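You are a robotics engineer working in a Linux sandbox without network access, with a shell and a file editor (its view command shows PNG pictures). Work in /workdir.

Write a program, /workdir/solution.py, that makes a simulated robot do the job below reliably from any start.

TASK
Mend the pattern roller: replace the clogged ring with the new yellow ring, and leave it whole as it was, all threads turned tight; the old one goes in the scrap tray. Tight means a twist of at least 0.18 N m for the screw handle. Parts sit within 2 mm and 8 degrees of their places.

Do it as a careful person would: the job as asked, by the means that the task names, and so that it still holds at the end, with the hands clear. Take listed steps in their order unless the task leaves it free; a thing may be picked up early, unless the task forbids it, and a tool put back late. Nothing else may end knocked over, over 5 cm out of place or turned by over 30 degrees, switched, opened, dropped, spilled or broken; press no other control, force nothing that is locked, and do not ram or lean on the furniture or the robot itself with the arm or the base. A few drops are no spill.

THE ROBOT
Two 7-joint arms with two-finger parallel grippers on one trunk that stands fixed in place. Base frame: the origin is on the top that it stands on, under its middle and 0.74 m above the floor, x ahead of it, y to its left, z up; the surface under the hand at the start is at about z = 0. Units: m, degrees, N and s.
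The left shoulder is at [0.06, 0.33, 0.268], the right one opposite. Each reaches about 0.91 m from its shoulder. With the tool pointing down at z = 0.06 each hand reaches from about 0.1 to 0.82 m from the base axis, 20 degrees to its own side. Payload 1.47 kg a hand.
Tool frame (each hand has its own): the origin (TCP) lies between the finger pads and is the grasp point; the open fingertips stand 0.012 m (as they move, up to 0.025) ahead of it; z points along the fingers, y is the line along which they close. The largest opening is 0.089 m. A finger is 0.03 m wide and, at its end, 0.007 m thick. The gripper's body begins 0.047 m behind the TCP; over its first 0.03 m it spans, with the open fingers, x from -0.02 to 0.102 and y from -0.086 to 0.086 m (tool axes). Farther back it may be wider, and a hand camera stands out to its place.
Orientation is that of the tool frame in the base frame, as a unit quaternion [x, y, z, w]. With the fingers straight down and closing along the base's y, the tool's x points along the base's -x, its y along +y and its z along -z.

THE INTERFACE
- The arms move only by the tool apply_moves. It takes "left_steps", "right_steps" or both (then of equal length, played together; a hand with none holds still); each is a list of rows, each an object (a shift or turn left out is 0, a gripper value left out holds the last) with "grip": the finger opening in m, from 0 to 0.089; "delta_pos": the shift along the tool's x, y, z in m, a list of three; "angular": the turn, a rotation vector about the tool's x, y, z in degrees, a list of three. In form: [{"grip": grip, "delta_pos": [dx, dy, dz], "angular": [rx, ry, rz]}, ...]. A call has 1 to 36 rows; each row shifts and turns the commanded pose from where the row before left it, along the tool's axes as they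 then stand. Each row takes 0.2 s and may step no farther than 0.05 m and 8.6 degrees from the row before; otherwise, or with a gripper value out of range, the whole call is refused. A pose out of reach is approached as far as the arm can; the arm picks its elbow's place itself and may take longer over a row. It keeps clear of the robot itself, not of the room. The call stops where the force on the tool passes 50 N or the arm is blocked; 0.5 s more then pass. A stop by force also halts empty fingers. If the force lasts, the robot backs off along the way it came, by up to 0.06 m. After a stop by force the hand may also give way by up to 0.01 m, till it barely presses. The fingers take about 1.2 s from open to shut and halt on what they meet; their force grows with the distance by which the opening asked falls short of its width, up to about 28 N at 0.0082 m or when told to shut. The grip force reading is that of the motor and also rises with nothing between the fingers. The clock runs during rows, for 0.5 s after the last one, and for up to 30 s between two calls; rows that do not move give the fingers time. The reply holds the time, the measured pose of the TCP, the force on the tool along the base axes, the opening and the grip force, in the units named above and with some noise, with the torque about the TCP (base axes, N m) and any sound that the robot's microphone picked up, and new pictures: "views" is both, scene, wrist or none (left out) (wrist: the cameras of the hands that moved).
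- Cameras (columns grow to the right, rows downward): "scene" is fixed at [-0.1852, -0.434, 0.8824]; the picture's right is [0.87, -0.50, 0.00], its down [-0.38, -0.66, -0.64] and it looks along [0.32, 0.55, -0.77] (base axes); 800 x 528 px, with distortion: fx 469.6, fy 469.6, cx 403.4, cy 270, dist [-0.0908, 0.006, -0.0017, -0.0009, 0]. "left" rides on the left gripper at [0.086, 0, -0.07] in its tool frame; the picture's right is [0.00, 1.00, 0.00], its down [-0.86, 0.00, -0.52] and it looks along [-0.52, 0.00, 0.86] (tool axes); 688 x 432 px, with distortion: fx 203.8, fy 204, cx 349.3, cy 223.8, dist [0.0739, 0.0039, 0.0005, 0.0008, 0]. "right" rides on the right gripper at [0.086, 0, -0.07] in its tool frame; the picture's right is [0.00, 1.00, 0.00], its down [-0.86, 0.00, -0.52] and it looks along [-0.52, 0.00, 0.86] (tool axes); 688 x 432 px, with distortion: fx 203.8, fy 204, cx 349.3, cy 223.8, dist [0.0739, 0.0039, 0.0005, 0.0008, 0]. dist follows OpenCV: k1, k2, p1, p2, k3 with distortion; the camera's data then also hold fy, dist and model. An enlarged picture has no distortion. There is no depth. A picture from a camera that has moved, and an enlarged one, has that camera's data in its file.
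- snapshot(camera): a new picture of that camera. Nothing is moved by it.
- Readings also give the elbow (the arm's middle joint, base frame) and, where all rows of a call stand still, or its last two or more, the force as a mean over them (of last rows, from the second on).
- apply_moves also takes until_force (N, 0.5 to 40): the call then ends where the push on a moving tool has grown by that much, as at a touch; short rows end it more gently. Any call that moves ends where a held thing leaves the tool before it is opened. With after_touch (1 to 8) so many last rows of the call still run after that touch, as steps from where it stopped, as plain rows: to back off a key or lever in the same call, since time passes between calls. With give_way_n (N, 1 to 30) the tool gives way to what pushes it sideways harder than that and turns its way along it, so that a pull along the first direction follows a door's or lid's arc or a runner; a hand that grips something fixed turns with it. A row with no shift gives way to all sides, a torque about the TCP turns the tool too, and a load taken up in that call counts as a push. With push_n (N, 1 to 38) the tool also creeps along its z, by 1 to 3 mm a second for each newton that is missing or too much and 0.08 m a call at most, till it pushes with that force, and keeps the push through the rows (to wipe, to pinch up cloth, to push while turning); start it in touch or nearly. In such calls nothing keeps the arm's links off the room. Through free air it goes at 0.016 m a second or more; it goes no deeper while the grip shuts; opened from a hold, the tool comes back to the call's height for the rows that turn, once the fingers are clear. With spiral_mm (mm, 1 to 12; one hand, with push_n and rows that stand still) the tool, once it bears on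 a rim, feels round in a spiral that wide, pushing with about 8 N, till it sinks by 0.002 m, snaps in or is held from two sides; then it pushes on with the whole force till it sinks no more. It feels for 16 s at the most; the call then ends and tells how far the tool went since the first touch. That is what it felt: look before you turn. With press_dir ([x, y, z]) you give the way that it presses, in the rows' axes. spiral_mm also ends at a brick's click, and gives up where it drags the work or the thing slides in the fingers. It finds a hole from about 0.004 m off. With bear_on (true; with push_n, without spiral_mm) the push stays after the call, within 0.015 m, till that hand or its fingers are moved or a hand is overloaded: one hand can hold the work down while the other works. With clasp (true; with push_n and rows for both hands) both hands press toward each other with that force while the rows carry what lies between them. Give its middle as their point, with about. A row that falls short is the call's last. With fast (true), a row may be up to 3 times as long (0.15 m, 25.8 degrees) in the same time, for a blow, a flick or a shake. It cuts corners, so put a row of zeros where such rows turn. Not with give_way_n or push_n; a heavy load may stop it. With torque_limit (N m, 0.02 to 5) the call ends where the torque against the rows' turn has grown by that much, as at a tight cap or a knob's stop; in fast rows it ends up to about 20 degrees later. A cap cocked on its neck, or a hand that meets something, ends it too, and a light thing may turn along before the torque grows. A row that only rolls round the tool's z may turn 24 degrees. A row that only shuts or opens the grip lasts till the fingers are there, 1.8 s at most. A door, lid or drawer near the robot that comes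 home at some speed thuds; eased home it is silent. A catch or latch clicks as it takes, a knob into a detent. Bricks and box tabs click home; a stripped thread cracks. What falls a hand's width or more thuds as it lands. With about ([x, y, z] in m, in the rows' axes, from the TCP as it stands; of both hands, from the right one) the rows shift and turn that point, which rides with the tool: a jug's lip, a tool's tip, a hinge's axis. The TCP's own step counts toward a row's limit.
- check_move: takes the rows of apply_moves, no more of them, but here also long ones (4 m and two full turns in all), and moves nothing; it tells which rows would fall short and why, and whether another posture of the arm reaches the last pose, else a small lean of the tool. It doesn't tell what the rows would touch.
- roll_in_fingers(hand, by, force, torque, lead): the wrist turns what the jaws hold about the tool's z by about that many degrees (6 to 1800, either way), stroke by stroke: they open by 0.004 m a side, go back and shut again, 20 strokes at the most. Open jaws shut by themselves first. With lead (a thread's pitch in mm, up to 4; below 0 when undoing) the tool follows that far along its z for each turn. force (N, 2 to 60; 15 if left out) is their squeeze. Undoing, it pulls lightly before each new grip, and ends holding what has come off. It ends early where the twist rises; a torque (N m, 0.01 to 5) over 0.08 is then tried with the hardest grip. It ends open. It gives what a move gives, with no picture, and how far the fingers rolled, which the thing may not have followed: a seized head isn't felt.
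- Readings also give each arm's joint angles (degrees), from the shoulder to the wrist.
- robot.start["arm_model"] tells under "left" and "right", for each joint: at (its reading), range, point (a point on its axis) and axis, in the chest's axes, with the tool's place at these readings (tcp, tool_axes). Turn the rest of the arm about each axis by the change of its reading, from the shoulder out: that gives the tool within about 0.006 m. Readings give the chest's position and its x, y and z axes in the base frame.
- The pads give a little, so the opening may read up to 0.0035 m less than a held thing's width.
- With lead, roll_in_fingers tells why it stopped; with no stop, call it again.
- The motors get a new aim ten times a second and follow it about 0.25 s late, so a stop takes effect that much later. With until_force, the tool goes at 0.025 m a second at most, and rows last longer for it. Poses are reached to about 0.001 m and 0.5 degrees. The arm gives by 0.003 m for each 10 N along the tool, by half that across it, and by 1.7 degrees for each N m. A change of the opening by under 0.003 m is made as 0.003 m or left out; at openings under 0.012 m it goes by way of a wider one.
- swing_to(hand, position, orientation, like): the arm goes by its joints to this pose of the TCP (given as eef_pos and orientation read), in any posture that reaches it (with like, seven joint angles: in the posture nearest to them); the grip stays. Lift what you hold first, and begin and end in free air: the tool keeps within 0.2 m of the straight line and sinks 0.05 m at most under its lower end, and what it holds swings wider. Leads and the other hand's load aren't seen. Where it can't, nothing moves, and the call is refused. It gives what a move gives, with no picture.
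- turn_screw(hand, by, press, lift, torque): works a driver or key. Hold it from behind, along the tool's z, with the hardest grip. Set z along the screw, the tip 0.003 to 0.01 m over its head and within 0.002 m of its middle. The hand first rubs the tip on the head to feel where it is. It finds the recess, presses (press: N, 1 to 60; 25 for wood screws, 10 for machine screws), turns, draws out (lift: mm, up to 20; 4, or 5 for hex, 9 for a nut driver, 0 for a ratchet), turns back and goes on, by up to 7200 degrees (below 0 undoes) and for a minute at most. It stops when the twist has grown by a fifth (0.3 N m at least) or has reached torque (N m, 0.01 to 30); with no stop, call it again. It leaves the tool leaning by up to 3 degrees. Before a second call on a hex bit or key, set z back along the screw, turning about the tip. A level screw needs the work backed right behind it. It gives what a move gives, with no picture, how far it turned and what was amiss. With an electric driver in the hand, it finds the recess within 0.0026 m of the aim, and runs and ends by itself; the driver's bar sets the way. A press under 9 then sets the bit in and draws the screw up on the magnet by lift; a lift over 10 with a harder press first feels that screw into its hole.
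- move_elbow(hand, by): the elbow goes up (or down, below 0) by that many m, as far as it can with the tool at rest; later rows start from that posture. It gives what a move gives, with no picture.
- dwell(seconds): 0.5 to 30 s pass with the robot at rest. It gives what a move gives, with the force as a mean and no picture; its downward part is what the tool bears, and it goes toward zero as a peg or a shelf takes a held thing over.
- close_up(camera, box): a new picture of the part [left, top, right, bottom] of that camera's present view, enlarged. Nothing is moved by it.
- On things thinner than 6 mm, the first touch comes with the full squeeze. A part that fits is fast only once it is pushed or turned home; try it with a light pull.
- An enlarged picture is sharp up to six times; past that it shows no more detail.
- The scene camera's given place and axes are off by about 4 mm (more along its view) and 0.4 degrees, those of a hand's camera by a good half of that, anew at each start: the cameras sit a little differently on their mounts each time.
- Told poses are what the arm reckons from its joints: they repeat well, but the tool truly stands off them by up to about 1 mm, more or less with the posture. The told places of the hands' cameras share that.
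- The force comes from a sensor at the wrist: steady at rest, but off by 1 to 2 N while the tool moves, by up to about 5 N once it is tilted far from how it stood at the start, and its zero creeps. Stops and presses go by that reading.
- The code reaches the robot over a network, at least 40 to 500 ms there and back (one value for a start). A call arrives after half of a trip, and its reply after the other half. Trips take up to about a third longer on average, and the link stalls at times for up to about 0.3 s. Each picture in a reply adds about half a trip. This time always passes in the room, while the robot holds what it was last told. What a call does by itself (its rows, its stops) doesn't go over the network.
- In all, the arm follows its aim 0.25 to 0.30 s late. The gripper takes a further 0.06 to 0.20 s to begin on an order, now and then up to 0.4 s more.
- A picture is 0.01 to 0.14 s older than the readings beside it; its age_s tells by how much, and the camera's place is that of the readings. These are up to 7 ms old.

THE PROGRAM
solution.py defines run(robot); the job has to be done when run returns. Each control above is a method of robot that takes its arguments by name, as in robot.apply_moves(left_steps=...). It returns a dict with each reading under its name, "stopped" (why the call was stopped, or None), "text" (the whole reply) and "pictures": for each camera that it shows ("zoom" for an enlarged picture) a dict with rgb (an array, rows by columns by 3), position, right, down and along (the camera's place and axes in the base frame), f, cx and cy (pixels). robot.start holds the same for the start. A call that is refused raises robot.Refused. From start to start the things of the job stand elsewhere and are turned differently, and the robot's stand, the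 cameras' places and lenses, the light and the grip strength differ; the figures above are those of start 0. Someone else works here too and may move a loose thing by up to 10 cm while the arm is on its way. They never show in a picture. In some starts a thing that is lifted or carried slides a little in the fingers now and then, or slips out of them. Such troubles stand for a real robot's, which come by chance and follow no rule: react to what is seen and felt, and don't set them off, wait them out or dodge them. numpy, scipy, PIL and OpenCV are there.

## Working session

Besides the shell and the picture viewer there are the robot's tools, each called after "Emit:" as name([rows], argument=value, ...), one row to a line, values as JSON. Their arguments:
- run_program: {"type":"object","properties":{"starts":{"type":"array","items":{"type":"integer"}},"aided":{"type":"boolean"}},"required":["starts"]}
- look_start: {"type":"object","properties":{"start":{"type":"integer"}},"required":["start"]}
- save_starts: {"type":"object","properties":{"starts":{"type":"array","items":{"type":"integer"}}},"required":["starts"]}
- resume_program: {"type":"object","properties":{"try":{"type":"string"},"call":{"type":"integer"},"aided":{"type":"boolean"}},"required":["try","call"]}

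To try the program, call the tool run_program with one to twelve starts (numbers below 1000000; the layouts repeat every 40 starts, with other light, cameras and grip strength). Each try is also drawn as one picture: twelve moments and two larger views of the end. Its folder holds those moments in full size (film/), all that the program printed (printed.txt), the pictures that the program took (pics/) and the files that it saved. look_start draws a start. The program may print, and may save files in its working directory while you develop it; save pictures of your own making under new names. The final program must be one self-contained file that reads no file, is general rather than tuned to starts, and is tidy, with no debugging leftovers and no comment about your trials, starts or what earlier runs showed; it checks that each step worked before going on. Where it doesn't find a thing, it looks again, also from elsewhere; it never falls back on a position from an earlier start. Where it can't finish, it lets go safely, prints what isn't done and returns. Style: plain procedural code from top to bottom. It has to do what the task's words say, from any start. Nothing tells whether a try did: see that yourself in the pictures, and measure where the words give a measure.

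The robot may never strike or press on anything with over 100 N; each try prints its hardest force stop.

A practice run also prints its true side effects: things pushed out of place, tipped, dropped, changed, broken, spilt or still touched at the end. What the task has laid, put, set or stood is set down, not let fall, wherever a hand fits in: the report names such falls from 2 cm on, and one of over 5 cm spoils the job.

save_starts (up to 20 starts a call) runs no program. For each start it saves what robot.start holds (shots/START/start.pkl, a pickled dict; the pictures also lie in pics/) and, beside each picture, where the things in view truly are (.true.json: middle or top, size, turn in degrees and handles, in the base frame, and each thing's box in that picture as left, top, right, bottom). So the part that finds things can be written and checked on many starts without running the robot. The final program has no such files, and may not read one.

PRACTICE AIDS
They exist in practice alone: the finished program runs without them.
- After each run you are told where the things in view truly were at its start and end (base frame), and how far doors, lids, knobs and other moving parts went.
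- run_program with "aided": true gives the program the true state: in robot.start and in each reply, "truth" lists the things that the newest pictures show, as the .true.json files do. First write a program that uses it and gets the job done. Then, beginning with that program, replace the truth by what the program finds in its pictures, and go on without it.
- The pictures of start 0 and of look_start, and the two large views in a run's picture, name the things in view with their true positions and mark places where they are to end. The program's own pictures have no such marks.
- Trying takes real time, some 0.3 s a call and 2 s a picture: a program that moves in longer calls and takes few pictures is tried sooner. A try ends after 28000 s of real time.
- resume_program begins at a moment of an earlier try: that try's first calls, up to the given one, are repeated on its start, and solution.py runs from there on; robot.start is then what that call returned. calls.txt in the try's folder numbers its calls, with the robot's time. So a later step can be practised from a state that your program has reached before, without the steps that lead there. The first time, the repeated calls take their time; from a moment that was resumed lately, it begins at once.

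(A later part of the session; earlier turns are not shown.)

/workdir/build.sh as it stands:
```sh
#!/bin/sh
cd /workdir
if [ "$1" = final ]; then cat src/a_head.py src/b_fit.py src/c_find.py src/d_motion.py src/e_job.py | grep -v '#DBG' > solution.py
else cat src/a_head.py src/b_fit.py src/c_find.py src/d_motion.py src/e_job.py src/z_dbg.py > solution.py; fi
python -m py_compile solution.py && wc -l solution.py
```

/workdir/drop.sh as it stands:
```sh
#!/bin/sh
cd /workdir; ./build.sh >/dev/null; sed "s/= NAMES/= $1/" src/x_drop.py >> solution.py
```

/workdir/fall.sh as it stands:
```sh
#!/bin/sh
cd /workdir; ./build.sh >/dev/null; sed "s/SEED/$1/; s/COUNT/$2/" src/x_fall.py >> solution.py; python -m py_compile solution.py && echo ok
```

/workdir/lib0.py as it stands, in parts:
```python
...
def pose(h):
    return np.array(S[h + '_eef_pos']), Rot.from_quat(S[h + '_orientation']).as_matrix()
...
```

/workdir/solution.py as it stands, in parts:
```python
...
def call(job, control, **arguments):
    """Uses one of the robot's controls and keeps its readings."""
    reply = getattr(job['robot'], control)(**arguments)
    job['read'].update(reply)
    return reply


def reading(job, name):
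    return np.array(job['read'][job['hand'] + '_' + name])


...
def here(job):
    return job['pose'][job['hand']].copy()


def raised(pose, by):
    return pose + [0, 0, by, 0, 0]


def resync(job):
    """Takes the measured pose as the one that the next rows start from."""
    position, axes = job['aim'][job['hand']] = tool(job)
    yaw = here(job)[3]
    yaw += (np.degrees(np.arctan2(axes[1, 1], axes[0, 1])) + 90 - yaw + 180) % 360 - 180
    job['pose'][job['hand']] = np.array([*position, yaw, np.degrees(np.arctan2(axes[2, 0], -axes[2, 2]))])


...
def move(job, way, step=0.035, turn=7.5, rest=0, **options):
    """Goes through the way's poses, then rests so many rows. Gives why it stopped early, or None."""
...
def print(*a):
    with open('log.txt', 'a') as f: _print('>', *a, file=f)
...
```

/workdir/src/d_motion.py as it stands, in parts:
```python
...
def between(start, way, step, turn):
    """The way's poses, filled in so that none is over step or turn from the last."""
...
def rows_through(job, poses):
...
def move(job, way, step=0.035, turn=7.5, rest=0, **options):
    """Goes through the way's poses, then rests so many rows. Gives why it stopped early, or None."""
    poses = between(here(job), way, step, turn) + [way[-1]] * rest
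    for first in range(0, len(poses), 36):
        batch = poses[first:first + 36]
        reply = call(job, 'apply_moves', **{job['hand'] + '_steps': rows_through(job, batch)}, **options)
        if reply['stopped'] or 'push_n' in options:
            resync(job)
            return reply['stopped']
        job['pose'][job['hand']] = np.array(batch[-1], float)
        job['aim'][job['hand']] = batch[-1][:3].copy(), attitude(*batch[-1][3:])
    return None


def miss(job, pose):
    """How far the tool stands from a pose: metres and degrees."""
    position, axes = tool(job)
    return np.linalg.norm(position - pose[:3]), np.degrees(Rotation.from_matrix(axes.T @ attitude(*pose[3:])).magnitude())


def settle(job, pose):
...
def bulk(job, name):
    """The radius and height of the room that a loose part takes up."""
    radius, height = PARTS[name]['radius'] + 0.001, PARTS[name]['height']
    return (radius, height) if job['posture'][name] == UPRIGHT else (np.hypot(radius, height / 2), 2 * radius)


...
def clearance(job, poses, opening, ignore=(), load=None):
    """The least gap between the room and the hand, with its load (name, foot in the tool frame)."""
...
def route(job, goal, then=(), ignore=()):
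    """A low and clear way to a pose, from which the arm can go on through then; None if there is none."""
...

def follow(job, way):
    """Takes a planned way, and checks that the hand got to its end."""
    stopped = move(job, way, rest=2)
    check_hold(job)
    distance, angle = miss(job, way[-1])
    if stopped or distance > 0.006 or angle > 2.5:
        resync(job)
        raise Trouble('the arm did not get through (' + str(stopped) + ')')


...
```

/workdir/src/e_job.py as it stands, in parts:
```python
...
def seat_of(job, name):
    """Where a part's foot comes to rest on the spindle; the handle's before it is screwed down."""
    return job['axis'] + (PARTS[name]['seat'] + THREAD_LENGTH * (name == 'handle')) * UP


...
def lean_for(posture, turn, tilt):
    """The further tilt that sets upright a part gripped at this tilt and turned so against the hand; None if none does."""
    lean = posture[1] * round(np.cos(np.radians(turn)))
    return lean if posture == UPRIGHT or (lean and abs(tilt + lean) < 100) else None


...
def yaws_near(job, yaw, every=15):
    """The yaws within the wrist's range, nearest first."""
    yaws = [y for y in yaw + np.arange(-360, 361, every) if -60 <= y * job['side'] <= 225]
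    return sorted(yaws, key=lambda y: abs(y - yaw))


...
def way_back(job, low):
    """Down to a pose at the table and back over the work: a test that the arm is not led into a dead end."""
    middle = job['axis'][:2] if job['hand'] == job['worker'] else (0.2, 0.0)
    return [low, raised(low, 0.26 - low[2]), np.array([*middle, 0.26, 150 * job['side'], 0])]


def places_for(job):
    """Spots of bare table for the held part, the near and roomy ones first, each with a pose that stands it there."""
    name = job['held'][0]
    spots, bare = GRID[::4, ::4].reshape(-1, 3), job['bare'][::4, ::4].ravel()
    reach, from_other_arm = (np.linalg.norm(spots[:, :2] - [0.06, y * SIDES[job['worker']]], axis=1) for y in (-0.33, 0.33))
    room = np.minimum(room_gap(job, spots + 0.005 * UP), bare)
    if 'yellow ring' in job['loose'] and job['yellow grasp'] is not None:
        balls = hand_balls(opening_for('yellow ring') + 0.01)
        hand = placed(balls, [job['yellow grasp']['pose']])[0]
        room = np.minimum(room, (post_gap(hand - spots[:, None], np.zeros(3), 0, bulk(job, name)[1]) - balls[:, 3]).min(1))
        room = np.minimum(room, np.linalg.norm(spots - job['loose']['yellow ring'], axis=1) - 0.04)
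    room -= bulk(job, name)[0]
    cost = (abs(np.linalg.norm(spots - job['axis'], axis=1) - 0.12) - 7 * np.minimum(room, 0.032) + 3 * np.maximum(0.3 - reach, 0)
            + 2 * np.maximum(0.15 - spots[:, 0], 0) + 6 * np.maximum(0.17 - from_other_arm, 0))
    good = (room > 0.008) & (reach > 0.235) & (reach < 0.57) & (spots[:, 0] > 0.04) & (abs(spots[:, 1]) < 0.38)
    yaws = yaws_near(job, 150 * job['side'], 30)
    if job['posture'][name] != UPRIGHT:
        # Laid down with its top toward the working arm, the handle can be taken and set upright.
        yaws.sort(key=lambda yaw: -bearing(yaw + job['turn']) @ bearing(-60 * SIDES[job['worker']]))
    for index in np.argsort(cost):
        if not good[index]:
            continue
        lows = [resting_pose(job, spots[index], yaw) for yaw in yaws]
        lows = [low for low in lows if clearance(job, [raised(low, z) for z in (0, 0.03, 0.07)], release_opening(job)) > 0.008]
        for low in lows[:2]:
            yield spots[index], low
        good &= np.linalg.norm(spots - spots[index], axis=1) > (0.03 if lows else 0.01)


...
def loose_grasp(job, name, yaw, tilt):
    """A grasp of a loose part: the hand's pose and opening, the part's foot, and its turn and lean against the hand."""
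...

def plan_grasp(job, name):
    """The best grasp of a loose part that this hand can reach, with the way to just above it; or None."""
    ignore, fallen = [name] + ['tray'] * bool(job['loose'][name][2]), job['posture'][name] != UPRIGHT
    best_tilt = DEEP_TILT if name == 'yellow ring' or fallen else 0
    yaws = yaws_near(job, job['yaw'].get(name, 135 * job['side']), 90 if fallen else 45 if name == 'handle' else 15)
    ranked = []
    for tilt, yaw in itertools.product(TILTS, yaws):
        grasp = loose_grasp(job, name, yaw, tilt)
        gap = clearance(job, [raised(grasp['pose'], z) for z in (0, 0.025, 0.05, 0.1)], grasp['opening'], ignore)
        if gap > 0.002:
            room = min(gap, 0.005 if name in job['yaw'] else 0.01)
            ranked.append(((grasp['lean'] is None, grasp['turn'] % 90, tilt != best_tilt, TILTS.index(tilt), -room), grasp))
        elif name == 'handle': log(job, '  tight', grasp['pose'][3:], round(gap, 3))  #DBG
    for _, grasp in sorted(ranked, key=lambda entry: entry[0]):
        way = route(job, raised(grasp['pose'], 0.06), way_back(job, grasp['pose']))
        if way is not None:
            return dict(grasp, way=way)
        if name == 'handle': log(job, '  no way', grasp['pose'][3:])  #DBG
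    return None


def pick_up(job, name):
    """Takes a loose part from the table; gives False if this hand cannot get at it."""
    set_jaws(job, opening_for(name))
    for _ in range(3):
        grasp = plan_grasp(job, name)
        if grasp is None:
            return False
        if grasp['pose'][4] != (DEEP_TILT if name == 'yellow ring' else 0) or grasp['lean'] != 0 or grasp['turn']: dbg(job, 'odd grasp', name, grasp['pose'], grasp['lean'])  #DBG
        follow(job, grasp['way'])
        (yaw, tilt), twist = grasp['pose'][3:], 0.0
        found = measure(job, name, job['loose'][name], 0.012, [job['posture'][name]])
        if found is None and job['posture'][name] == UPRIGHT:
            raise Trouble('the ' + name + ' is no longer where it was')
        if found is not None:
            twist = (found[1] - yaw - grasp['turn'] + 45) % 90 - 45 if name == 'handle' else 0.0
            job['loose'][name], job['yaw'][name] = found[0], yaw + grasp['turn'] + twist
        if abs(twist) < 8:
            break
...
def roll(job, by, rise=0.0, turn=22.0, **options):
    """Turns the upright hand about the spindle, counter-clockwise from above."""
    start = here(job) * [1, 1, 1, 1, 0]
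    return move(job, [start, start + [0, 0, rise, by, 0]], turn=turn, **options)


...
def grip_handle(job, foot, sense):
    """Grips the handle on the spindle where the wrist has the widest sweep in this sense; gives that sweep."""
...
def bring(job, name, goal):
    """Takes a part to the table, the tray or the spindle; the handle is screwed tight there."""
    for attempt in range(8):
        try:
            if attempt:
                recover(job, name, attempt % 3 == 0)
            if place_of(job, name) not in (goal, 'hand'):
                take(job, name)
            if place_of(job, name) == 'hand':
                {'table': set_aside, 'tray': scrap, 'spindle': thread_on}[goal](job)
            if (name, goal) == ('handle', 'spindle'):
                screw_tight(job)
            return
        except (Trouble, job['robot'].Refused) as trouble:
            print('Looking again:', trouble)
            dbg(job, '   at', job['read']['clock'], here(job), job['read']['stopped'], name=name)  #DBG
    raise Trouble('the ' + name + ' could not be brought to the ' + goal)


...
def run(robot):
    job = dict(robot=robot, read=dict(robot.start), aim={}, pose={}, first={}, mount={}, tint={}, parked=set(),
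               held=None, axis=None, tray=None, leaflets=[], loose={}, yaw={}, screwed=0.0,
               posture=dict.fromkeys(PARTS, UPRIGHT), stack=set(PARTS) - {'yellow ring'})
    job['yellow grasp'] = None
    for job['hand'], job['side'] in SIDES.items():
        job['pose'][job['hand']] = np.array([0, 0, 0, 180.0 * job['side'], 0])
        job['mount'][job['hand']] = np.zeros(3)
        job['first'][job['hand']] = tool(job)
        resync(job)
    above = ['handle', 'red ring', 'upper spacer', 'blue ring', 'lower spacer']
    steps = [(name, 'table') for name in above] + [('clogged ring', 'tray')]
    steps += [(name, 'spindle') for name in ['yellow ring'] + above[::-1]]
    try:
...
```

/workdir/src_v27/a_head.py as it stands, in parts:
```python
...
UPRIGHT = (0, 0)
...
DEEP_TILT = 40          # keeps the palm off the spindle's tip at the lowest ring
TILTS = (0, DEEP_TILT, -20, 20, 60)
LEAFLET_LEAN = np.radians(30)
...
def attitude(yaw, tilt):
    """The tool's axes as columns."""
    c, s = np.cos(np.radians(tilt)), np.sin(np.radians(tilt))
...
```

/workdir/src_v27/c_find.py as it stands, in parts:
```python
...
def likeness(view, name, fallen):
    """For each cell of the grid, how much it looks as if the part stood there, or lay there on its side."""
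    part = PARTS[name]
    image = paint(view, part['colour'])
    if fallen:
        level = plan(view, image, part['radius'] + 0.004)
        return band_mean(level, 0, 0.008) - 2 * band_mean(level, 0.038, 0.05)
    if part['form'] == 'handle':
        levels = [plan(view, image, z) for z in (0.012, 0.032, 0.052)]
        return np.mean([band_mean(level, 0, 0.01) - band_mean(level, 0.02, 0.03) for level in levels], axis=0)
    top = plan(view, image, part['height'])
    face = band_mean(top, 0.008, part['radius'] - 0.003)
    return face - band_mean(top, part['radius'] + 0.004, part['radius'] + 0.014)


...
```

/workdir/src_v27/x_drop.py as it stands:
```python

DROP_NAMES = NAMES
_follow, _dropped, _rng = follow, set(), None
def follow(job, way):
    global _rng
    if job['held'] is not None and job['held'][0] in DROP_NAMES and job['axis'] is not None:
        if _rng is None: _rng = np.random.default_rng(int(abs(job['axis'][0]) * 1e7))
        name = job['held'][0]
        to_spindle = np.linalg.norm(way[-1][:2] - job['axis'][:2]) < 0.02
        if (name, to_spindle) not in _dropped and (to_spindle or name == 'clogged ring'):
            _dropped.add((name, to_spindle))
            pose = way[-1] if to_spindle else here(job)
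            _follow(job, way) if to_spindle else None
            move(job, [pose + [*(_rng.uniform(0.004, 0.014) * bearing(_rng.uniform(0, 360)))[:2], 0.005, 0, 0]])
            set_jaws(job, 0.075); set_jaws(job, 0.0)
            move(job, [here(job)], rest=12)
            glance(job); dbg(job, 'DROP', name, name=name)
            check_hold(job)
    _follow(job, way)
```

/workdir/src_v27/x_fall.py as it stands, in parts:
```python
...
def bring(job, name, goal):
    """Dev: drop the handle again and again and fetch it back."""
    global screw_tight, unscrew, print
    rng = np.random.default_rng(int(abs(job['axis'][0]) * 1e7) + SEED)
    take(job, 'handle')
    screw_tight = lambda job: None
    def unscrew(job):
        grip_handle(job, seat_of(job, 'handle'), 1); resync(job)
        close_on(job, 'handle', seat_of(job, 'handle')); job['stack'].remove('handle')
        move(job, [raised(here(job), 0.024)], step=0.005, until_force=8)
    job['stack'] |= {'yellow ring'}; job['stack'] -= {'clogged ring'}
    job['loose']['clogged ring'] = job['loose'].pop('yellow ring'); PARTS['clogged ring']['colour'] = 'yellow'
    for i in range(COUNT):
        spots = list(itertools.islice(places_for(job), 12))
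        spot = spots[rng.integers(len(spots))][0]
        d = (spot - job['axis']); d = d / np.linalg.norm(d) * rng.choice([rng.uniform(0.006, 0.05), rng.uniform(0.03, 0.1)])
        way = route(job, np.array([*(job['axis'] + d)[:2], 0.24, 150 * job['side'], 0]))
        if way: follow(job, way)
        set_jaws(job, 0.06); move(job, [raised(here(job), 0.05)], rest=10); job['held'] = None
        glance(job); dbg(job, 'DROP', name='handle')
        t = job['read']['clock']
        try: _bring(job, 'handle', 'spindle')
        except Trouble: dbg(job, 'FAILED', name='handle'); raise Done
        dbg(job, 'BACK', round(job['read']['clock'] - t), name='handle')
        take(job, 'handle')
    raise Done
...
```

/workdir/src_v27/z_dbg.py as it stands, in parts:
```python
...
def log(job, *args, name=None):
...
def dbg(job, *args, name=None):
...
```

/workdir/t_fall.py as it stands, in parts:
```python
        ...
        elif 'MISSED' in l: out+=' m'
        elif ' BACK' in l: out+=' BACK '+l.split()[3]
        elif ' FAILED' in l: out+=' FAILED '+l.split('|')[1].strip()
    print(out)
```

```bash
cd /workdir; python t_fall.py 'runs/032_*' | cut -c1-330; grep -h "yellow ring" runs/032_start29/log.txt | head -3
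```

```text
start10:
   ([0.162, 0.122, 0.027] y60.0 t0) BACK 79 > Stopped: the handle slipped out of the fingers
start16:
   ([0.233, 0.09, 0.015] y-90.0 t97) <neither hand can get at> <neither hand can get at> <neither hand can get at> <neither hand can get at> <neither hand can get at> <neither hand can get at> <neither hand can get at> FAILED [0.233, 0.09, 0.015] y-90.0 t97
start17:
   ([0.178, -0.154, 0.016] y-174.0 t94) g92/0/95 <hand cannot get to spindle> g-59/0/95 m m m m m m m m m m m m m m m <does not go onto spindle> g-60/0/95 m m m m m m m m m m m m m m m <does not go onto spindle> g-59/0/95 m m m m m m m m m m m m m m m <does not go onto spindle> g-60/0/95 m m m m m m m m m m m m m m m <does not g
   ([0.168, 0.049, 0.015] y82.0 t97) <neither hand can get at> <neither hand can get at> <neither hand can get at> <neither hand can get at> <neither hand can get at> <neither hand can get at> <neither hand can get at> FAILED [0.168, 0.049, 0.015] y82.0 t97
start29:
   ([0.25, 0.256, 0.015] y-138.0 t97) g222/0/-97 BACK 93
   ([0.29, 0.003, 0.015] y-121.0 t97) <neither hand can get at> <neither hand can get at> <neither hand can get at> <neither hand can get at> <neither hand can get at> <neither hand can get at> <neither hand can get at> FAILED [0.29, 0.003, 0.015] y-121.0 t97
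start3:
   ([0.142, 0.121, 0.02] y105.0 t103) <neither hand can get at> <neither hand can get at> <neither hand can get at> <neither hand can get at> <neither hand can get at> <neither hand can get at> <neither hand can get at> FAILED [0.142, 0.121, 0.02] y105.0 t103
start5:
   ([0.779, 0.145, -0.724] y-29.0 t94) <neither hand can get at> <neither hand can get at> <neither hand can get at> <neither hand can get at> <neither hand can get at> <neither hand can get at> g5/60/None <fingers did not close on> FAILED [0.779, 0.145, -0.724] y-29.0 t94
38s #22 find yellow ring False 1.0 [ 0.226 -0.008] | [0.233, -0.01, 0.009] y-53.0 t0
```

```bash
cd /workdir; for s in 16 29 3 17; do echo == $s; awk '/DROP/{n++; buf=""} {buf=buf"\n"$0} END{print buf}' runs/032_start$s/log.txt | cut -c1-150 | sed -n 2,52p | awk '/tight|no way/{printf "%s ", substr($0, index($0,$3)); next} {print}' | sed 's/  */ /g'; done
```

```text
== 16
> DROP | [0.233, 0.09, 0.015] y-90.0 t97
> Looking again: the handle is not to be seen
267s #124 at 266.8 [ 0.191 0.132 0.29 150. 0. ] None | [0.233, 0.09, 0.015] y-90.0 t97
290s #142 find clogged ring False 1.0 [0.162 0.002] | [0.13, 0.14, 0.098] y-89.0 t0
290s #142 find handle False 0.79 [0.218 0.09 ] | [0.233, 0.09, 0.015] y-90.0 t97
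296s #146 measure handle [0.304 0.508 0.321] [234.958 91.429 0. ] -180 | [0.233, 0.09, 0.015] y-90.0 t97
296s #146 FALLEN handle [0.235 0.091 0. ] -179.7 (0, 97) | [0.233, 0.09, 0.015] y-90.0 t97
tight [0.3 0. ] -0.019 tight [90.3 0. ] -0.008 tight [180.3 0. ] -0.0 tight [ 0.3 40. ] -0.035 tight [90.3 40. ] -0.014 tight [180.3 40. ] -0.114 tight [ 0.3 -20. ] -0.051 tight [ 90.3 -20. ] -0.006 tight [180.3 -20. ] -0.02 tight [ 0.3 20. ] -0.02 tight [90.3 20. ] -0.009 tight [180.3 20. ] -0.024 tight [ 0.3 60. ] -0.053 tight [90.3 60. ] -0.033 tight [180.3 60. ] -0.143 tight [-179.7 0. ] -0.0 tight [-89.7 0. ] -0.008 tight [0.3 0. ] -0.019 tight [-179.7 40. ] -0.114 tight [-89.7 40. ] -0.008 tight [ 0.3 40. ] -0.035 tight [-179.7 -20. ] -0.02 tight [-89.7 -20. ] -0.009 tight [ 0.3 -20. ] -0.051 tight [-179.7 20. ] -0.024 tight [-89.7 20. ] -0.006 tight [ 0.3 20. ] -0.02 tight [-179.7 60. ] -0.143 tight [-89.7 60. ] -0.013 tight [ 0.3 60. ] -0.053 > Looking again: neither hand can get at the handle
326s #152 at 325.7 [ 0.3 0.1 0.38 -180. 0. ] None | [0.233, 0.09, 0.015] y-90.0 t97
366s #174 find handle False 0.77 [0.222 0.09 ] | [0.233, 0.09, 0.015] y-90.0 t97
366s #174 find clogged ring False 1.0 [ 0.16 -0.002] | [0.13, 0.14, 0.098] y-89.0 t0
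372s #178 measure handle [0.286 0.52 0.295] [235.383 90.324 0. ] -180 | [0.233, 0.09, 0.015] y-90.0 t97
372s #178 FALLEN handle [0.235 0.09 0. ] -179.7 (0, 97) | [0.233, 0.09, 0.015] y-90.0 t97
tight [0.3 0. ] -0.02 tight [90.3 0. ] -0.008 tight [180.3 0. ] 0.001 tight [ 0.3 40. ] -0.034 tight [90.3 40. ] -0.014 tight [180.3 40. ] -0.114 tight [ 0.3 -20. ] -0.051 tight [ 90.3 -20. ] -0.006 == 29
> DROP | [0.29, 0.003, 0.015] y-121.0 t97
> Looking again: the handle is not to be seen
359s #199 at 358.9 [ 0.145 0.046 0.29 150. 0. ] None | [0.29, 0.003, 0.015] y-121.0 t97
377s #217 find clogged ring False 1.0 [ 0.226 -0.012] | [0.13, 0.039, 0.098] y-90.0 t0
377s #217 find handle False 0.79 [0.286 0. ] | [0.29, 0.003, 0.015] y-121.0 t97
381s #221 measure handle [0.168 0.657 0.438] [289.741 1.977 0. ] -31 | [0.29, 0.003, 0.015] y-121.0 t97
381s #221 FALLEN handle [0.29 0.002 0. ] -31.2 (0, 97) | [0.29, 0.003, 0.015] y-121.0 t97
tight [-31.2 0. ] -0.027 tight [58.8 0. ] -0.02 tight [148.8 0. ] -0.011 tight [-31.2 40. ] -0.061 tight [58.8 40. ] -0.013 tight [148.8 40. ] -0.118 tight [-31.2 -20. ] -0.063 tight [ 58.8 -20. ] -0.034 tight [148.8 -20. ] -0.014 tight [-31.2 20. ] -0.014 tight [58.8 20. ] -0.016 tight [148.8 20. ] -0.04 tight [-31.2 60. ] -0.06 tight [58.8 60. ] -0.014 tight [148.8 60. ] -0.127 tight [-31.2 0. ] -0.027 tight [-121.2 0. ] -0.02 tight [58.8 0. ] -0.02 tight [-211.2 0. ] -0.011 tight [-31.2 40. ] -0.061 tight [-121.2 40. ] -0.076 tight [58.8 40. ] -0.013 tight [-211.2 40. ] -0.118 tight [-31.2 -20. ] -0.063 tight [-121.2 -20. ] -0.016 tight [ 58.8 -20. ] -0.034 tight [-211.2 -20. ] -0.014 tight [-31.2 20. ] -0.014 tight [-121.2 20. ] -0.023 tight [58.8 20. ] -0.016 tight [-211.2 20. ] -0.04 tight [-31.2 60. ] -0.06 tight [-121.2 60. ] -0.14 tight [58.8 60.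 ] -0.014 tight [-211.2 60. ] -0.127 > Looking again: neither hand can get at the handle
409s #227 at 408.8 [ 0.3 0.1 0.38 -180. 0. ] None | [0.29, 0.003, 0.015] y-121.0 t97
441s #249 find handle False 0.79 [0.286 0. ] | [0.29, 0.003, 0.015] y-121.0 t97
441s #249 find clogged ring False 1.0 [ 0.226 -0.012] | [0.13, 0.039, 0.098] y-90.0 t0
446s #253 measure handle [0.15 0.651 0.42 ] [289.676 1.847 0. ] -31 | [0.29, 0.003, 0.015] y-121.0 t97
446s #253 FALLEN handle [0.29 0.002 0. ] -31.2 (0, 97) | [0.29, 0.003, 0.015] y-121.0 t97
tight [-31.2 0. ] -0.027 tight [58.8 0. ] -0.02 tight [148.8 0. ] -0.011 == 3
> DROP | [0.142, 0.121, 0.02] y105.0 t103
> Looking again: the handle is not to be seen
265s #123 at 264.9 [ 0.116 0.118 0.29 150. 0. ] None | [0.142, 0.121, 0.02] y105.0 t103
288s #141 find clogged ring False 1.0 [ 0.148 -0.028] | [0.08, 0.09, 0.098] y-88.0 t0
288s #141 find handle False 0.85 [0.148 0.118] | [0.142, 0.121, 0.02] y105.0 t103
294s #145 measure handle [0.197 0.317 0.365] [146.7 122.034 0. ] 1 | [0.142, 0.121, 0.02] y105.0 t103
294s #145 FALLEN handle [0.147 0.122 0. ] 1.05 (45, 95) | [0.142, 0.121, 0.02] y105.0 t103
tight [1.05 0. ] -0.009 tight [91.05 0. ] -0.018 tight [181.05 0. ] -0.017 tight [ 1.05 40. ] -0.041 tight [91.05 40. ] -0.035 tight [181.05 40. ] -0.114 tight [ 1.05 -20. ] -0.049 tight [ 91.05 -20. ] -0.012 tight [181.05 -20. ] -0.03 tight [ 1.05 20. ] -0.03 tight [91.05 20. ] -0.031 tight [181.05 20. ] -0.023 tight [ 1.05 60. ] -0.05 tight [91.05 60. ] -0.027 tight [181.05 60. ] -0.144 tight [1.05 0. ] -0.009 tight [-88.95 0. ] -0.018 tight [-178.95 0. ] -0.017 tight [ 1.05 40. ] -0.041 tight [-88.95 40. ] -0.047 tight [-178.95 40. ] -0.114 tight [ 1.05 -20. ] -0.049 tight [-88.95 -20. ] -0.031 tight [-178.95 -20. ] -0.03 tight [ 1.05 20. ]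 -0.03 tight [-88.95 20. ] -0.012 tight [-178.95 20. ] -0.023 tight [ 1.05 60. ] -0.05 tight [-88.95 60. ] -0.096 tight [-178.95 60. ] -0.144 > Looking again: neither hand can get at the handle
324s #151 at 323.8 [ 0.3 0.1 0.38 -180. 0. ] None | [0.142, 0.121, 0.02] y105.0 t103
363s #173 find handle False 0.85 [0.148 0.118] | [0.142, 0.121, 0.02] y105.0 t103
363s #173 find clogged ring False 1.0 [ 0.148 -0.028] | [0.08, 0.09, 0.098] y-88.0 t0
368s #177 measure handle [0.219 0.293 0.36 ] [146.83 121.258 0. ] 2 | [0.142, 0.121, 0.02] y105.0 t103
368s #177 FALLEN handle [0.147 0.121 0. ] 2.25 (45, 95) | [0.142, 0.121, 0.02] y105.0 t103
tight [2.25 0. ] -0.009 tight [92.25 0. ] -0.018 tight [182.25 0. ] -0.019 tight [ 2.25 40. ] -0.044 tight [92.25 40. ] -0.034 tight [182.25 40. ] -0.114 tight [ 2.25 -20. ] -0.049 tight [ 92.25 -20. ] -0.012 == 17
> DROP | [0.168, 0.049, 0.015] y82.0 t97
> Looking again: the handle is not to be seen
2677s #1228 at 2677.1 [ 0.169 0.114 0.29 150. 0. ] None | [0.168, 0.049, 0.015] y82.0 t97
2701s #1246 find clogged ring False 1.0 [0.126 0.02 ] | [0.13, 0.14, 0.098] y-94.0 t0
2701s #1246 find handle False 0.79 [0.166 0.052] | [0.168, 0.049, 0.015] y82.0 t97
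2706s #1250 measure handle [0.135 0.581 0.483] [170.197 50.373 0. ] -97 | [0.168, 0.049, 0.015] y82.0 t97
2706s #1250 FALLEN handle [0.17 0.05 0. ] -97.2 (0, 97) | [0.168, 0.049, 0.015] y82.0 t97
tight [-7.2 0. ] -0.002 tight [82.8 0. ] -0.002 tight [172.8 0. ] -0.002 tight [-7.2 40. ] -0.014 tight [82.8 40. ] -0.005 tight [172.8 40. ] -0.064 tight [ -7.2 -20. ] -0.001 tight [ 82.8 -20. ] -0.021 tight [172.8 -20. ] -0.007 tight [-7.2 20. ] -0.007 tight [82.8 20. ] -0.005 tight [172.8 20. ] -0.001 tight [-7.2 60. ] -0.063 tight [82.8 60. ] -0.013 tight [172.8 60. ] -0.15 tight [-97.2 0. ] -0.002 tight [-187.2 0. ] -0.002 tight [-7.2 0. ] -0.002 tight [-97.2 40. ] -0.034 tight [-187.2 40. ] -0.064 tight [-7.2 40. ] -0.014 tight [-97.2 -20. ] -0.005 tight [-187.2 -20. ] -0.007 tight [ -7.2 -20. ] -0.001 tight [-97.2 20. ] -0.021 tight [-187.2 20. ] -0.001 tight [-7.2 20. ] -0.007 tight [-97.2 60. ] -0.029 tight [-187.2 60. ] -0.15 tight [-7.2 60. ] -0.063 > Looking again: neither hand can get at the handle
2735s #1256 at 2735.2 [ 0.3 0.1 0.38 -180. 0. ] None | [0.168, 0.049, 0.015] y82.0 t97
2774s #1278 find handle False 0.79 [0.166 0.052] | [0.168, 0.049, 0.015] y82.0 t97
2774s #1278 find clogged ring False 1.0 [0.126 0.016] | [0.13, 0.14, 0.098] y-94.0 t0
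2780s #1282 measure handle [0.121 0.587 0.481] [170.131 50.048 0. ] -98 | [0.168, 0.049, 0.015] y82.0 t97
2780s #1282 FALLEN handle [0.17 0.05 0. ] -97.5 (0, 97) | [0.168, 0.049, 0.015] y82.0 t97
tight [-7.5 0. ] -0.002 tight [82.5 0. ] -0.0 tight [172.5 0. ] -0.002 tight [-7.5 40. ] -0.014 tight [82.5 40. ] -0.003 tight [172.5 40. ] -0.064 tight [ -7.5 -20. ] -0.001 tight [ 82.5 -20. ] -0.021 
```

View /workdir/runs/032_start17/film.png

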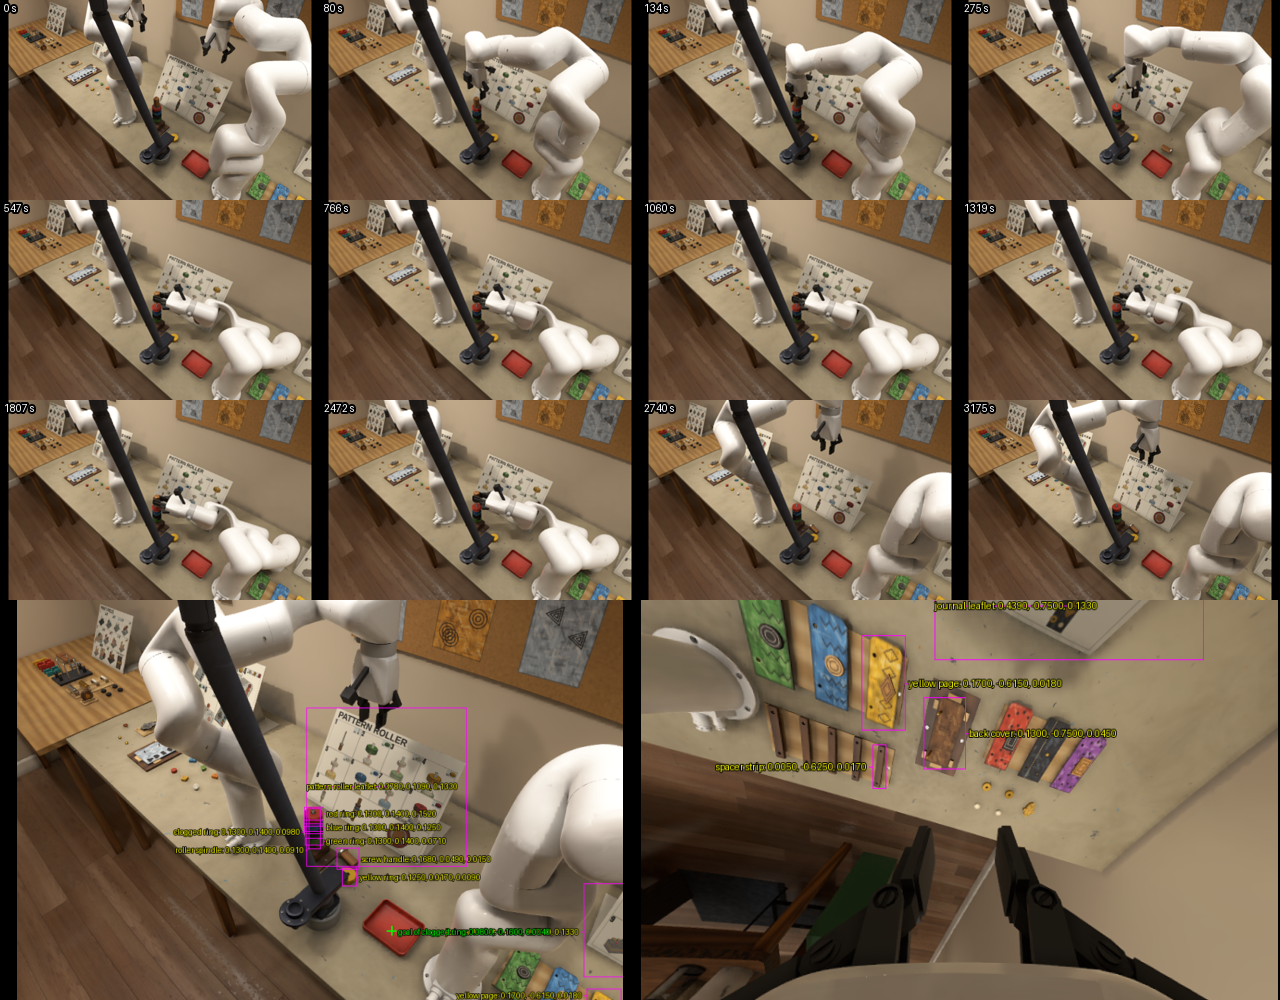

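```bash
cd /workdir; grep -vE "tight|no way" runs/032_start17/log.txt | sed -n '/DROP/,$p' | cut -c1-190 | sed -n '5,34p'; grep -n -A14 "DROP" runs/032_start17/log.txt | grep -E "tight|no way" | head -5;  grep -E "tight|no way" runs/032_start17/log.txt | head -30 | awk '{printf "%s ", substr($0, index($0,$3))}'
```

```text
297s #142 find clogged ring False 1.0 [0.126 0.016] | [0.13, 0.14, 0.098] y-90.0 t0
297s #142 find handle False 0.78 [ 0.174 -0.136] | [0.178, -0.154, 0.016] y-174.0 t94
304s #146 measure handle [0.129 0.359 0.499] [ 179.968 -152.506    0.   ] 92 | [0.178, -0.154, 0.016] y-174.0 t94
304s #146 FALLEN handle [ 0.18  -0.153  0.   ] 92.25 (45, 95) | [0.178, -0.154, 0.016] y-174.0 t94
313s #148 odd grasp handle [ 0.18  -0.149  0.028 92.25   0.   ] 95
320s #151 measure handle [0.496] [ 178.461 -153.802    0.   ] 92 | [0.178, -0.154, 0.016] y-174.0 t94
350s #171 set down handle -0.3 | [0.208, 0.04, 0.016] y34.0 t94
> Looking again: the hand cannot get to the spindle
354s #173    at 353.6 [  0.21    0.037   0.089 -59.745  -0.355] None | [0.208, 0.04, 0.016] y34.0 t94
384s #192 find handle False 0.79 [0.206 0.04 ] | [0.208, 0.04, 0.016] y34.0 t94
384s #192 find clogged ring False 1.0 [0.126 0.016] | [0.13, 0.14, 0.098] y-90.0 t0
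390s #196 measure handle [0.175 0.399 0.609] [210.128  41.779   0.   ] -59 | [0.208, 0.04, 0.016] y34.0 t94
390s #196 FALLEN handle [0.21  0.042 0.   ] -59.25 (45, 95) | [0.208, 0.04, 0.016] y34.0 t94
400s #198 odd grasp handle [  0.212   0.038   0.028 -59.25    0.   ] 95
412s #202 measure handle [0.507] [208.859  41.282   0.   ] -60 | [0.208, 0.04, 0.016] y34.0 t94
439s #214 load handle 0.45 [ 0.325 -1.43   1.43 ] 0.0 ac 0 al 0 nominal [130.36  139.944 190.858] yaw 110.0 | [0.131, 0.14, 0.218] y154.0 t1
458s #220 threaded handle 10.6 [ 0.07  0.07 -0.52] | [0.132, 0.14, 0.201] y154.0 t1
458s #220 MISSED handle 10.6 | [0.132, 0.14, 0.201] y154.0 t1
462s #224 load handle 0.43 [ 0.455 -1.17  -0.13 ] -0.0 ac 0 al 0 nominal [131.22  140.443 193.673] yaw 109.868 | [0.132, 0.14, 0.22] y154.0 t1
482s #230 threaded handle 23.7 [ 0.23  0.09 -0.77] | [0.128, 0.14, 0.213] y155.0 t1
482s #230 MISSED handle 23.7 | [0.128, 0.14, 0.213] y155.0 t1
486s #234 load handle 0.42 [ 0.205 -0.845 -0.195] -0.3 ac 0 al 0 nominal [128.036 140.856 193.172] yaw 110.175 | [0.129, 0.14, 0.219] y155.0 t1
505s #240 threaded handle 10.7 [ 0.19  0.   -0.82] | [0.131, 0.139, 0.202] y155.0 t1
505s #240 MISSED handle 10.7 | [0.131, 0.139, 0.202] y155.0 t1
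509s #244 load handle 0.45 [ 0.205 -1.43  -0.26 ] -0.3 ac 0 al 0 nominal [130.293 138.402 193.37 ] yaw 110.238 | [0.131, 0.138, 0.219] y155.0 t1
527s #250 threaded handle 16.8 [ 0.23  0.03 -0.66] | [0.128, 0.14, 0.208] y155.0 t2
527s #250 MISSED handle 16.8 | [0.128, 0.14, 0.208] y155.0 t2
532s #254 load handle 0.46 [ 0.351 -1.17   0.002] -0.8 ac 0 al 0 nominal [127.83  140.23  192.826] yaw 110.532 | [0.129, 0.14, 0.219] y155.0 t1
551s #260 threaded handle 13.3 [ 0.17  0.08 -0.61] | [0.132, 0.139, 0.204] y155.0 t1
551s #260 MISSED handle 13.3 | [0.132, 0.139, 0.204] y155.0 t1
18-313s #147   tight [92.25 40.  ] -0.027
19-313s #147   tight [182.25  40.  ] -0.074
20-313s #147   tight [92.25 60.  ] -0.045
21-313s #147   tight [182.25  60.  ] -0.08
398-2714s #1251   tight [-7.2  0. ] -0.002
tight [92.25 40.  ] -0.027 tight [182.25  40.  ] -0.074 tight [92.25 60.  ] -0.045 tight [182.25  60.  ] -0.08 tight [120.75   0.  ] -0.005 tight [-59.25  40.  ] -0.065 tight [30.75 40.  ] -0.018 tight [120.75  40.  ] -0.034 tight [210.75  40.  ] -0.08 tight [ 30.75 -20.  ] -0.024 tight [120.75 -20.  ] -0.021 tight [-59.25  20.  ] -0.021 tight [210.75  20.  ] 0.0 tight [-59.25  60.  ] -0.072 tight [30.75 60.  ] -0.068 tight [120.75  60.  ] -0.062 tight [210.75  60.  ] -0.158 tight [120.45   0.  ] -0.005 tight [-59.55  40.  ] -0.065 tight [30.45 40.  ] -0.018 tight [120.45  40.  ] -0.033 tight [210.45  40.  ] -0.08 tight [ 30.45 -20.  ] -0.023 tight [120.45 -20.  ] -0.022 tight [-59.55  20.  ] -0.022 tight [210.45  20.  ] 0.001 tight [-59.55  60.  ] -0.073 tight [30.45 60.  ] -0.069 tight [120.45  60.  ] -0.062 tight [210.45  60.  ] -0.158 
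```

```bash
cd /workdir; ./build.sh >/dev/null; cat >> solution.py <<'E'

def run(robot):
    job = dict(robot=robot, read=dict(robot.start), aim={}, pose={'right': np.array([0,0,0,110.,0])}, hand='right', side=1, held=None)
    resync(job)
    print(here(job), reading(job, 'joint angles'), reading(job, 'elbow'))
    for i in range(2):
        r = call(job, 'move_elbow', hand='right', by=0.3); print(reading(job, 'joint angles'), reading(job, 'elbow'), r['stopped'], r['text'][-200:])
    move(job, [raised(here(job), 0.02)]);  print(reading(job, 'joint angles'), reading(job, 'elbow'))
E
sed -n '203,215p' runs/032_start17/calls.txt
```

```text
203 415.7 s apply_moves
204 417.2 s apply_moves
205 418.7 s apply_moves
206 420.3 s apply_moves
207 423.2 s apply_moves
208 425.2 s apply_moves
209 427.4 s apply_moves
210 427.7 s check_move
211 435.9 s apply_moves
212 437.4 s apply_moves
213 438.8 s apply_moves
214 439.2 s close_up
215 449.2 s apply_moves
```

Emit:
resume_program(try="032_start17", call=214)

```text
start 17: the program ran to its end; ended at 443 s after 3 calls; force stops 0; side effects: pr handle is still touched; picture: runs/033_start17/film.png
truly, at the start (base frame, m): green ring middle [0.13, 0.14, 0.071], turned -90.0 degrees; yellow ring middle [0.125, 0.017, 0.009], turned 62.0 degrees; blue ring middle [0.13, 0.14, 0.125], turned -90.0 degrees; red ring middle [0.13, 0.14, 0.152], turned -90.0 degrees; screw handle middle [0.13, 0.14, 0.188], turned -90.0 degrees; clogged ring middle [0.13, 0.14, 0.098], turned -90.0 degrees; scrap top [0.08, -0.16, 0.004], turned -90.0 degrees; pattern roller leaflet middle [0.376, 0.108, 0.133], turned -90.0 degrees; roller spindle middle [0.13, 0.14, 0.091], turned -90.0 degrees
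truly, at the end (base frame, m): green ring middle [0.13, 0.14, 0.071], turned -90.0 degrees; yellow ring middle [0.125, 0.017, 0.009], turned 62.0 degrees; blue ring middle [0.13, 0.14, 0.125], turned -90.0 degrees; red ring middle [0.13, 0.14, 0.152], turned -90.0 degrees; screw handle middle [0.131, 0.139, 0.238], turned 154.0 degrees; clogged ring middle [0.13, 0.14, 0.098], turned -90.0 degrees; scrap top [0.08, -0.16, 0.004], turned -90.0 degrees; roller spindle middle [0.13, 0.14, 0.091], turned -90.0 degrees; pattern roller leaflet middle [0.376, 0.108, 0.133], turned -90.0 degrees; scrap tray middle [0.08, -0.16, 0.011], turned -90.0 degrees; oblong tile middle [0.15, 0.77, 0.006], turned -55.0 degrees; round tile middle [0.07, 0.77, 0.006], turned -90.0 degrees; arched tile middle [0.15, 0.7, 0.006], turned -110.0 degrees; jumbo hangtag middle [0.125, 0.92, 0.017], turned -90.0 degrees; square tile middle [0.07, 0.7, 0.006], turned -65.0 degrees; triangular tile middle [0.152, 0.631, 0.006], turned -70.0 degrees
[  0.136   0.129   0.222 109.872  94.925] [ -30.4  107.6   76.4  137.9 -173.1   -1.2   61.4] [ 0.323 -0.425  0.168]
[ -30.4  107.6   76.4  137.9 -173.1   -1.2   61.4] [ 0.323 -0.425  0.168] None bow: [0.3232, -0.4252, 0.1679]
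right hand out of reach, approached as far as the arm can: row 1
chest position: [0.0001, 0.0001, 0.2679]
chest axes: [[1.0, 0.0, 0.0], [0.0, 1.0, 0.0], [0.0, 0.0, 1.0]]
[ -30.4  107.6   76.4  137.9 -173.1   -1.2   61.4] [ 0.323 -0.425  0.168] None bow: [0.3232, -0.4252, 0.1679]
right hand out of reach, approached as far as the arm can: row 1
chest position: [0.0001, 0.0001, 0.2679]
chest axes: [[1.0, 0.0, 0.0], [0.0, 1.0, 0.0], [0.0, 0.0, 1.0]]
[ -30.2  106.1   78.5  139.4 -167.2    0.1   58. ] [ 0.327 -0.426  0.177]
```

```bash
cd /workdir; python - <<'E'
p='src/d_motion.py'; s=open(p).read()
old=s[s.index("    poses = between(here(job), way, step, turn) + [way[-1]] * rest"):s.index("def miss(job")]
new='''    poses = between(here(job), way, step, turn) + [way[-1]] * rest
    level = max(abs(pose[4]) for pose in poses) > 65
    count = 4 if level and len(poses) > 12 else 36
    for first in range(0, len(poses), count):
        batch, elbow = poses[first:first + count], reading(job, 'elbow')[2]
        reply = call(job, 'apply_moves', **{job['hand'] + '_steps': rows_through(job, batch)}, **options)
        if level and reading(job, 'elbow')[2] < min(LOWEST_ELBOW, elbow - 0.01):
            resync(job)
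            return 'the elbow sinks toward the table'
        if reply['stopped']:
            resync(job)
            return reply['stopped']
        job['pose'][job['hand']] = np.array(batch[-1], float)
        job['aim'][job['hand']] = batch[-1][:3].copy(), attitude(*batch[-1][3:])
    return None


'''
s=s.replace(old,new)
s=s.replace('''def follow(job, way):
    """Takes a planned way, and checks that the hand got to its end."""
    stopped = move(job, way, rest=2)''','''def follow(job, way, **options):
    """Takes a planned way, and checks that the hand got to its end."""
    stopped = move(job, way, rest=2, **options)''')
open(p,'w').write(s)

p='src/a_head.py'; s=open(p).read()
s=s.replace("TILTS = (0,","LOWEST_ELBOW = 0.27\nTILTS = (0,")
open(p,'w').write(s)

p='src/e_job.py'; s=open(p).read()
s=s.replace('''    return lean if posture == UPRIGHT or (lean and abs(tilt + lean) < 100) else None''','''    return lean if posture == UPRIGHT or (lean < 0 and tilt + lean > -100) else None''')
s=s.replace('''    room -= bulk(job, name)[0]
    cost = (abs(np.linalg.norm(spots - job['axis'], axis=1) - 0.12) - 7 * np.minimum(room, 0.032) + 3 * np.maximum(0.3 - reach, 0)
            + 2''','''    room -= bulk(job, name)[0]
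    fallen = job['posture'][name] != UPRIGHT
    cost = (abs(np.linalg.norm(spots - job['axis'], axis=1) - (0.22 if fallen else 0.12))
            - 7 * np.minimum(room, 0.07 if fallen else 0.032) + 3 * np.maximum(0.3 - reach, 0)
            + 2''')
s=s.replace("    if job['posture'][name] != UPRIGHT:\n        # Laid","    if fallen:\n        # Laid")
old=s[s.index("def plan_grasp(job"):s.index("def pick_up(job")]
new='''def plan_grasp(job, name):
    """The best grasp of a loose part that this hand can reach, with the way to just above it; or None."""
    ignore, fallen = [name] + ['tray'] * bool(job['loose'][name][2]), job['posture'][name] != UPRIGHT
    yaws = yaws_near(job, job['yaw'].get(name, 135 * job['side']), 90 if fallen else 45 if name == 'handle' else 15)
    ranked = []
    for tilt, yaw in itertools.product(TILTS, yaws):
        grasp = loose_grasp(job, name, yaw, tilt)
        gap = clearance(job, [raised(grasp['pose'], z) for z in (0, 0.025, 0.05, 0.1)], grasp['opening'], ignore)
        if gap > job['least gap']:
            best_tilt = DEEP_TILT if name == 'yellow ring' or grasp['lean'] else 0
            room = min(gap, 0.005 if name in job['yaw'] else 0.01)
            rank = -min(gap, ROOMY), grasp['lean'] is None, grasp['turn'] % 90, tilt != best_tilt, TILTS.index(tilt), -room
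            ranked.append((rank, dict(grasp, care={} if gap > ROOMY else {'until_force': 6})))
        elif name == 'handle': log(job, '  tight', grasp['pose'][3:], round(gap, 3))  #DBG
    for _, grasp in sorted(ranked, key=lambda entry: entry[0]):
        way = route(job, raised(grasp['pose'], 0.06), way_back(job, grasp['pose']))
        if way is not None:
            return dict(grasp, way=way)
        if name == 'handle': log(job, '  no way', grasp['pose'][3:])  #DBG
    return None


'''
s=s.replace(old,new)
s=s.replace("        follow(job, grasp['way'])\n","        follow(job, grasp['way'], **grasp['care'])\n")
s=s.replace('''    for attempt in range(8):
        try:
''','''    for attempt in range(9):
        job['least gap'] = ROOMY if attempt < 2 else NARROW
        try:
''')
s=s.replace("    job['yellow grasp'] = None\n","    job.update({'yellow grasp': None, 'least gap': ROOMY})\n")
open(p,'w').write(s)
p='src/a_head.py'; s=open(p).read()
s=s.replace("LOWEST_ELBOW = 0.27\n","LOWEST_ELBOW = 0.27\nROOMY = 0.002           # the gap that a grasp leaves between the generous outlines of the hand and the room\nNARROW = -0.012         # how far these may overlap where nothing else is left; the hand then feels its way\n")
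open(p,'w').write(s)
p='src/x_fall.py'; s=open(p).read()
s=s.replace("int(abs(job['axis'][0]) * 1e7) + SEED","int(abs(round(job['axis'][1], 2)) * 1000 + round(job['tray'][0], 2) * 100) + SEED")
s=s.replace("grip_handle(job, seat_of(job, 'handle'), 1); resync(job)","grip_handle(job, seat_of(job, 'handle'), 1); roll(job, 80); resync(job)")
s=s.replace("dbg(job, 'BACK', round(job['read']['clock'] - t), name='handle')","dbg(job, 'BACK', round(job['read']['clock'] - t), 'elbow', round(LOW[0], 2), name='handle'); LOW[0] = 9")
s+='''
LOW = [9]
_call = call
def call(job, control, **kw):
    r = _call(job, control, **kw); LOW[0] = min(LOW[0], reading(job, 'elbow')[2]); return r
'''
open(p,'w').write(s)
p='t_fall.py'; s=open(p).read()
s=s.replace("out+=' BACK '+l.split()[3]","out+=' BACK '+l.split()[3]+' e'+l.split()[5]")
open(p,'w').write(s)
p='src/x_drop.py'; s=open(p).read()
s=s.replace("def follow(job, way):","def follow(job, way, **kw):").replace("    _follow(job, way)\n","    _follow(job, way, **kw)\n")
open(p,'w').write(s)
E
grep -n "push_n" src/*.py; ./fall.sh 0 5
```

```text
ok
```

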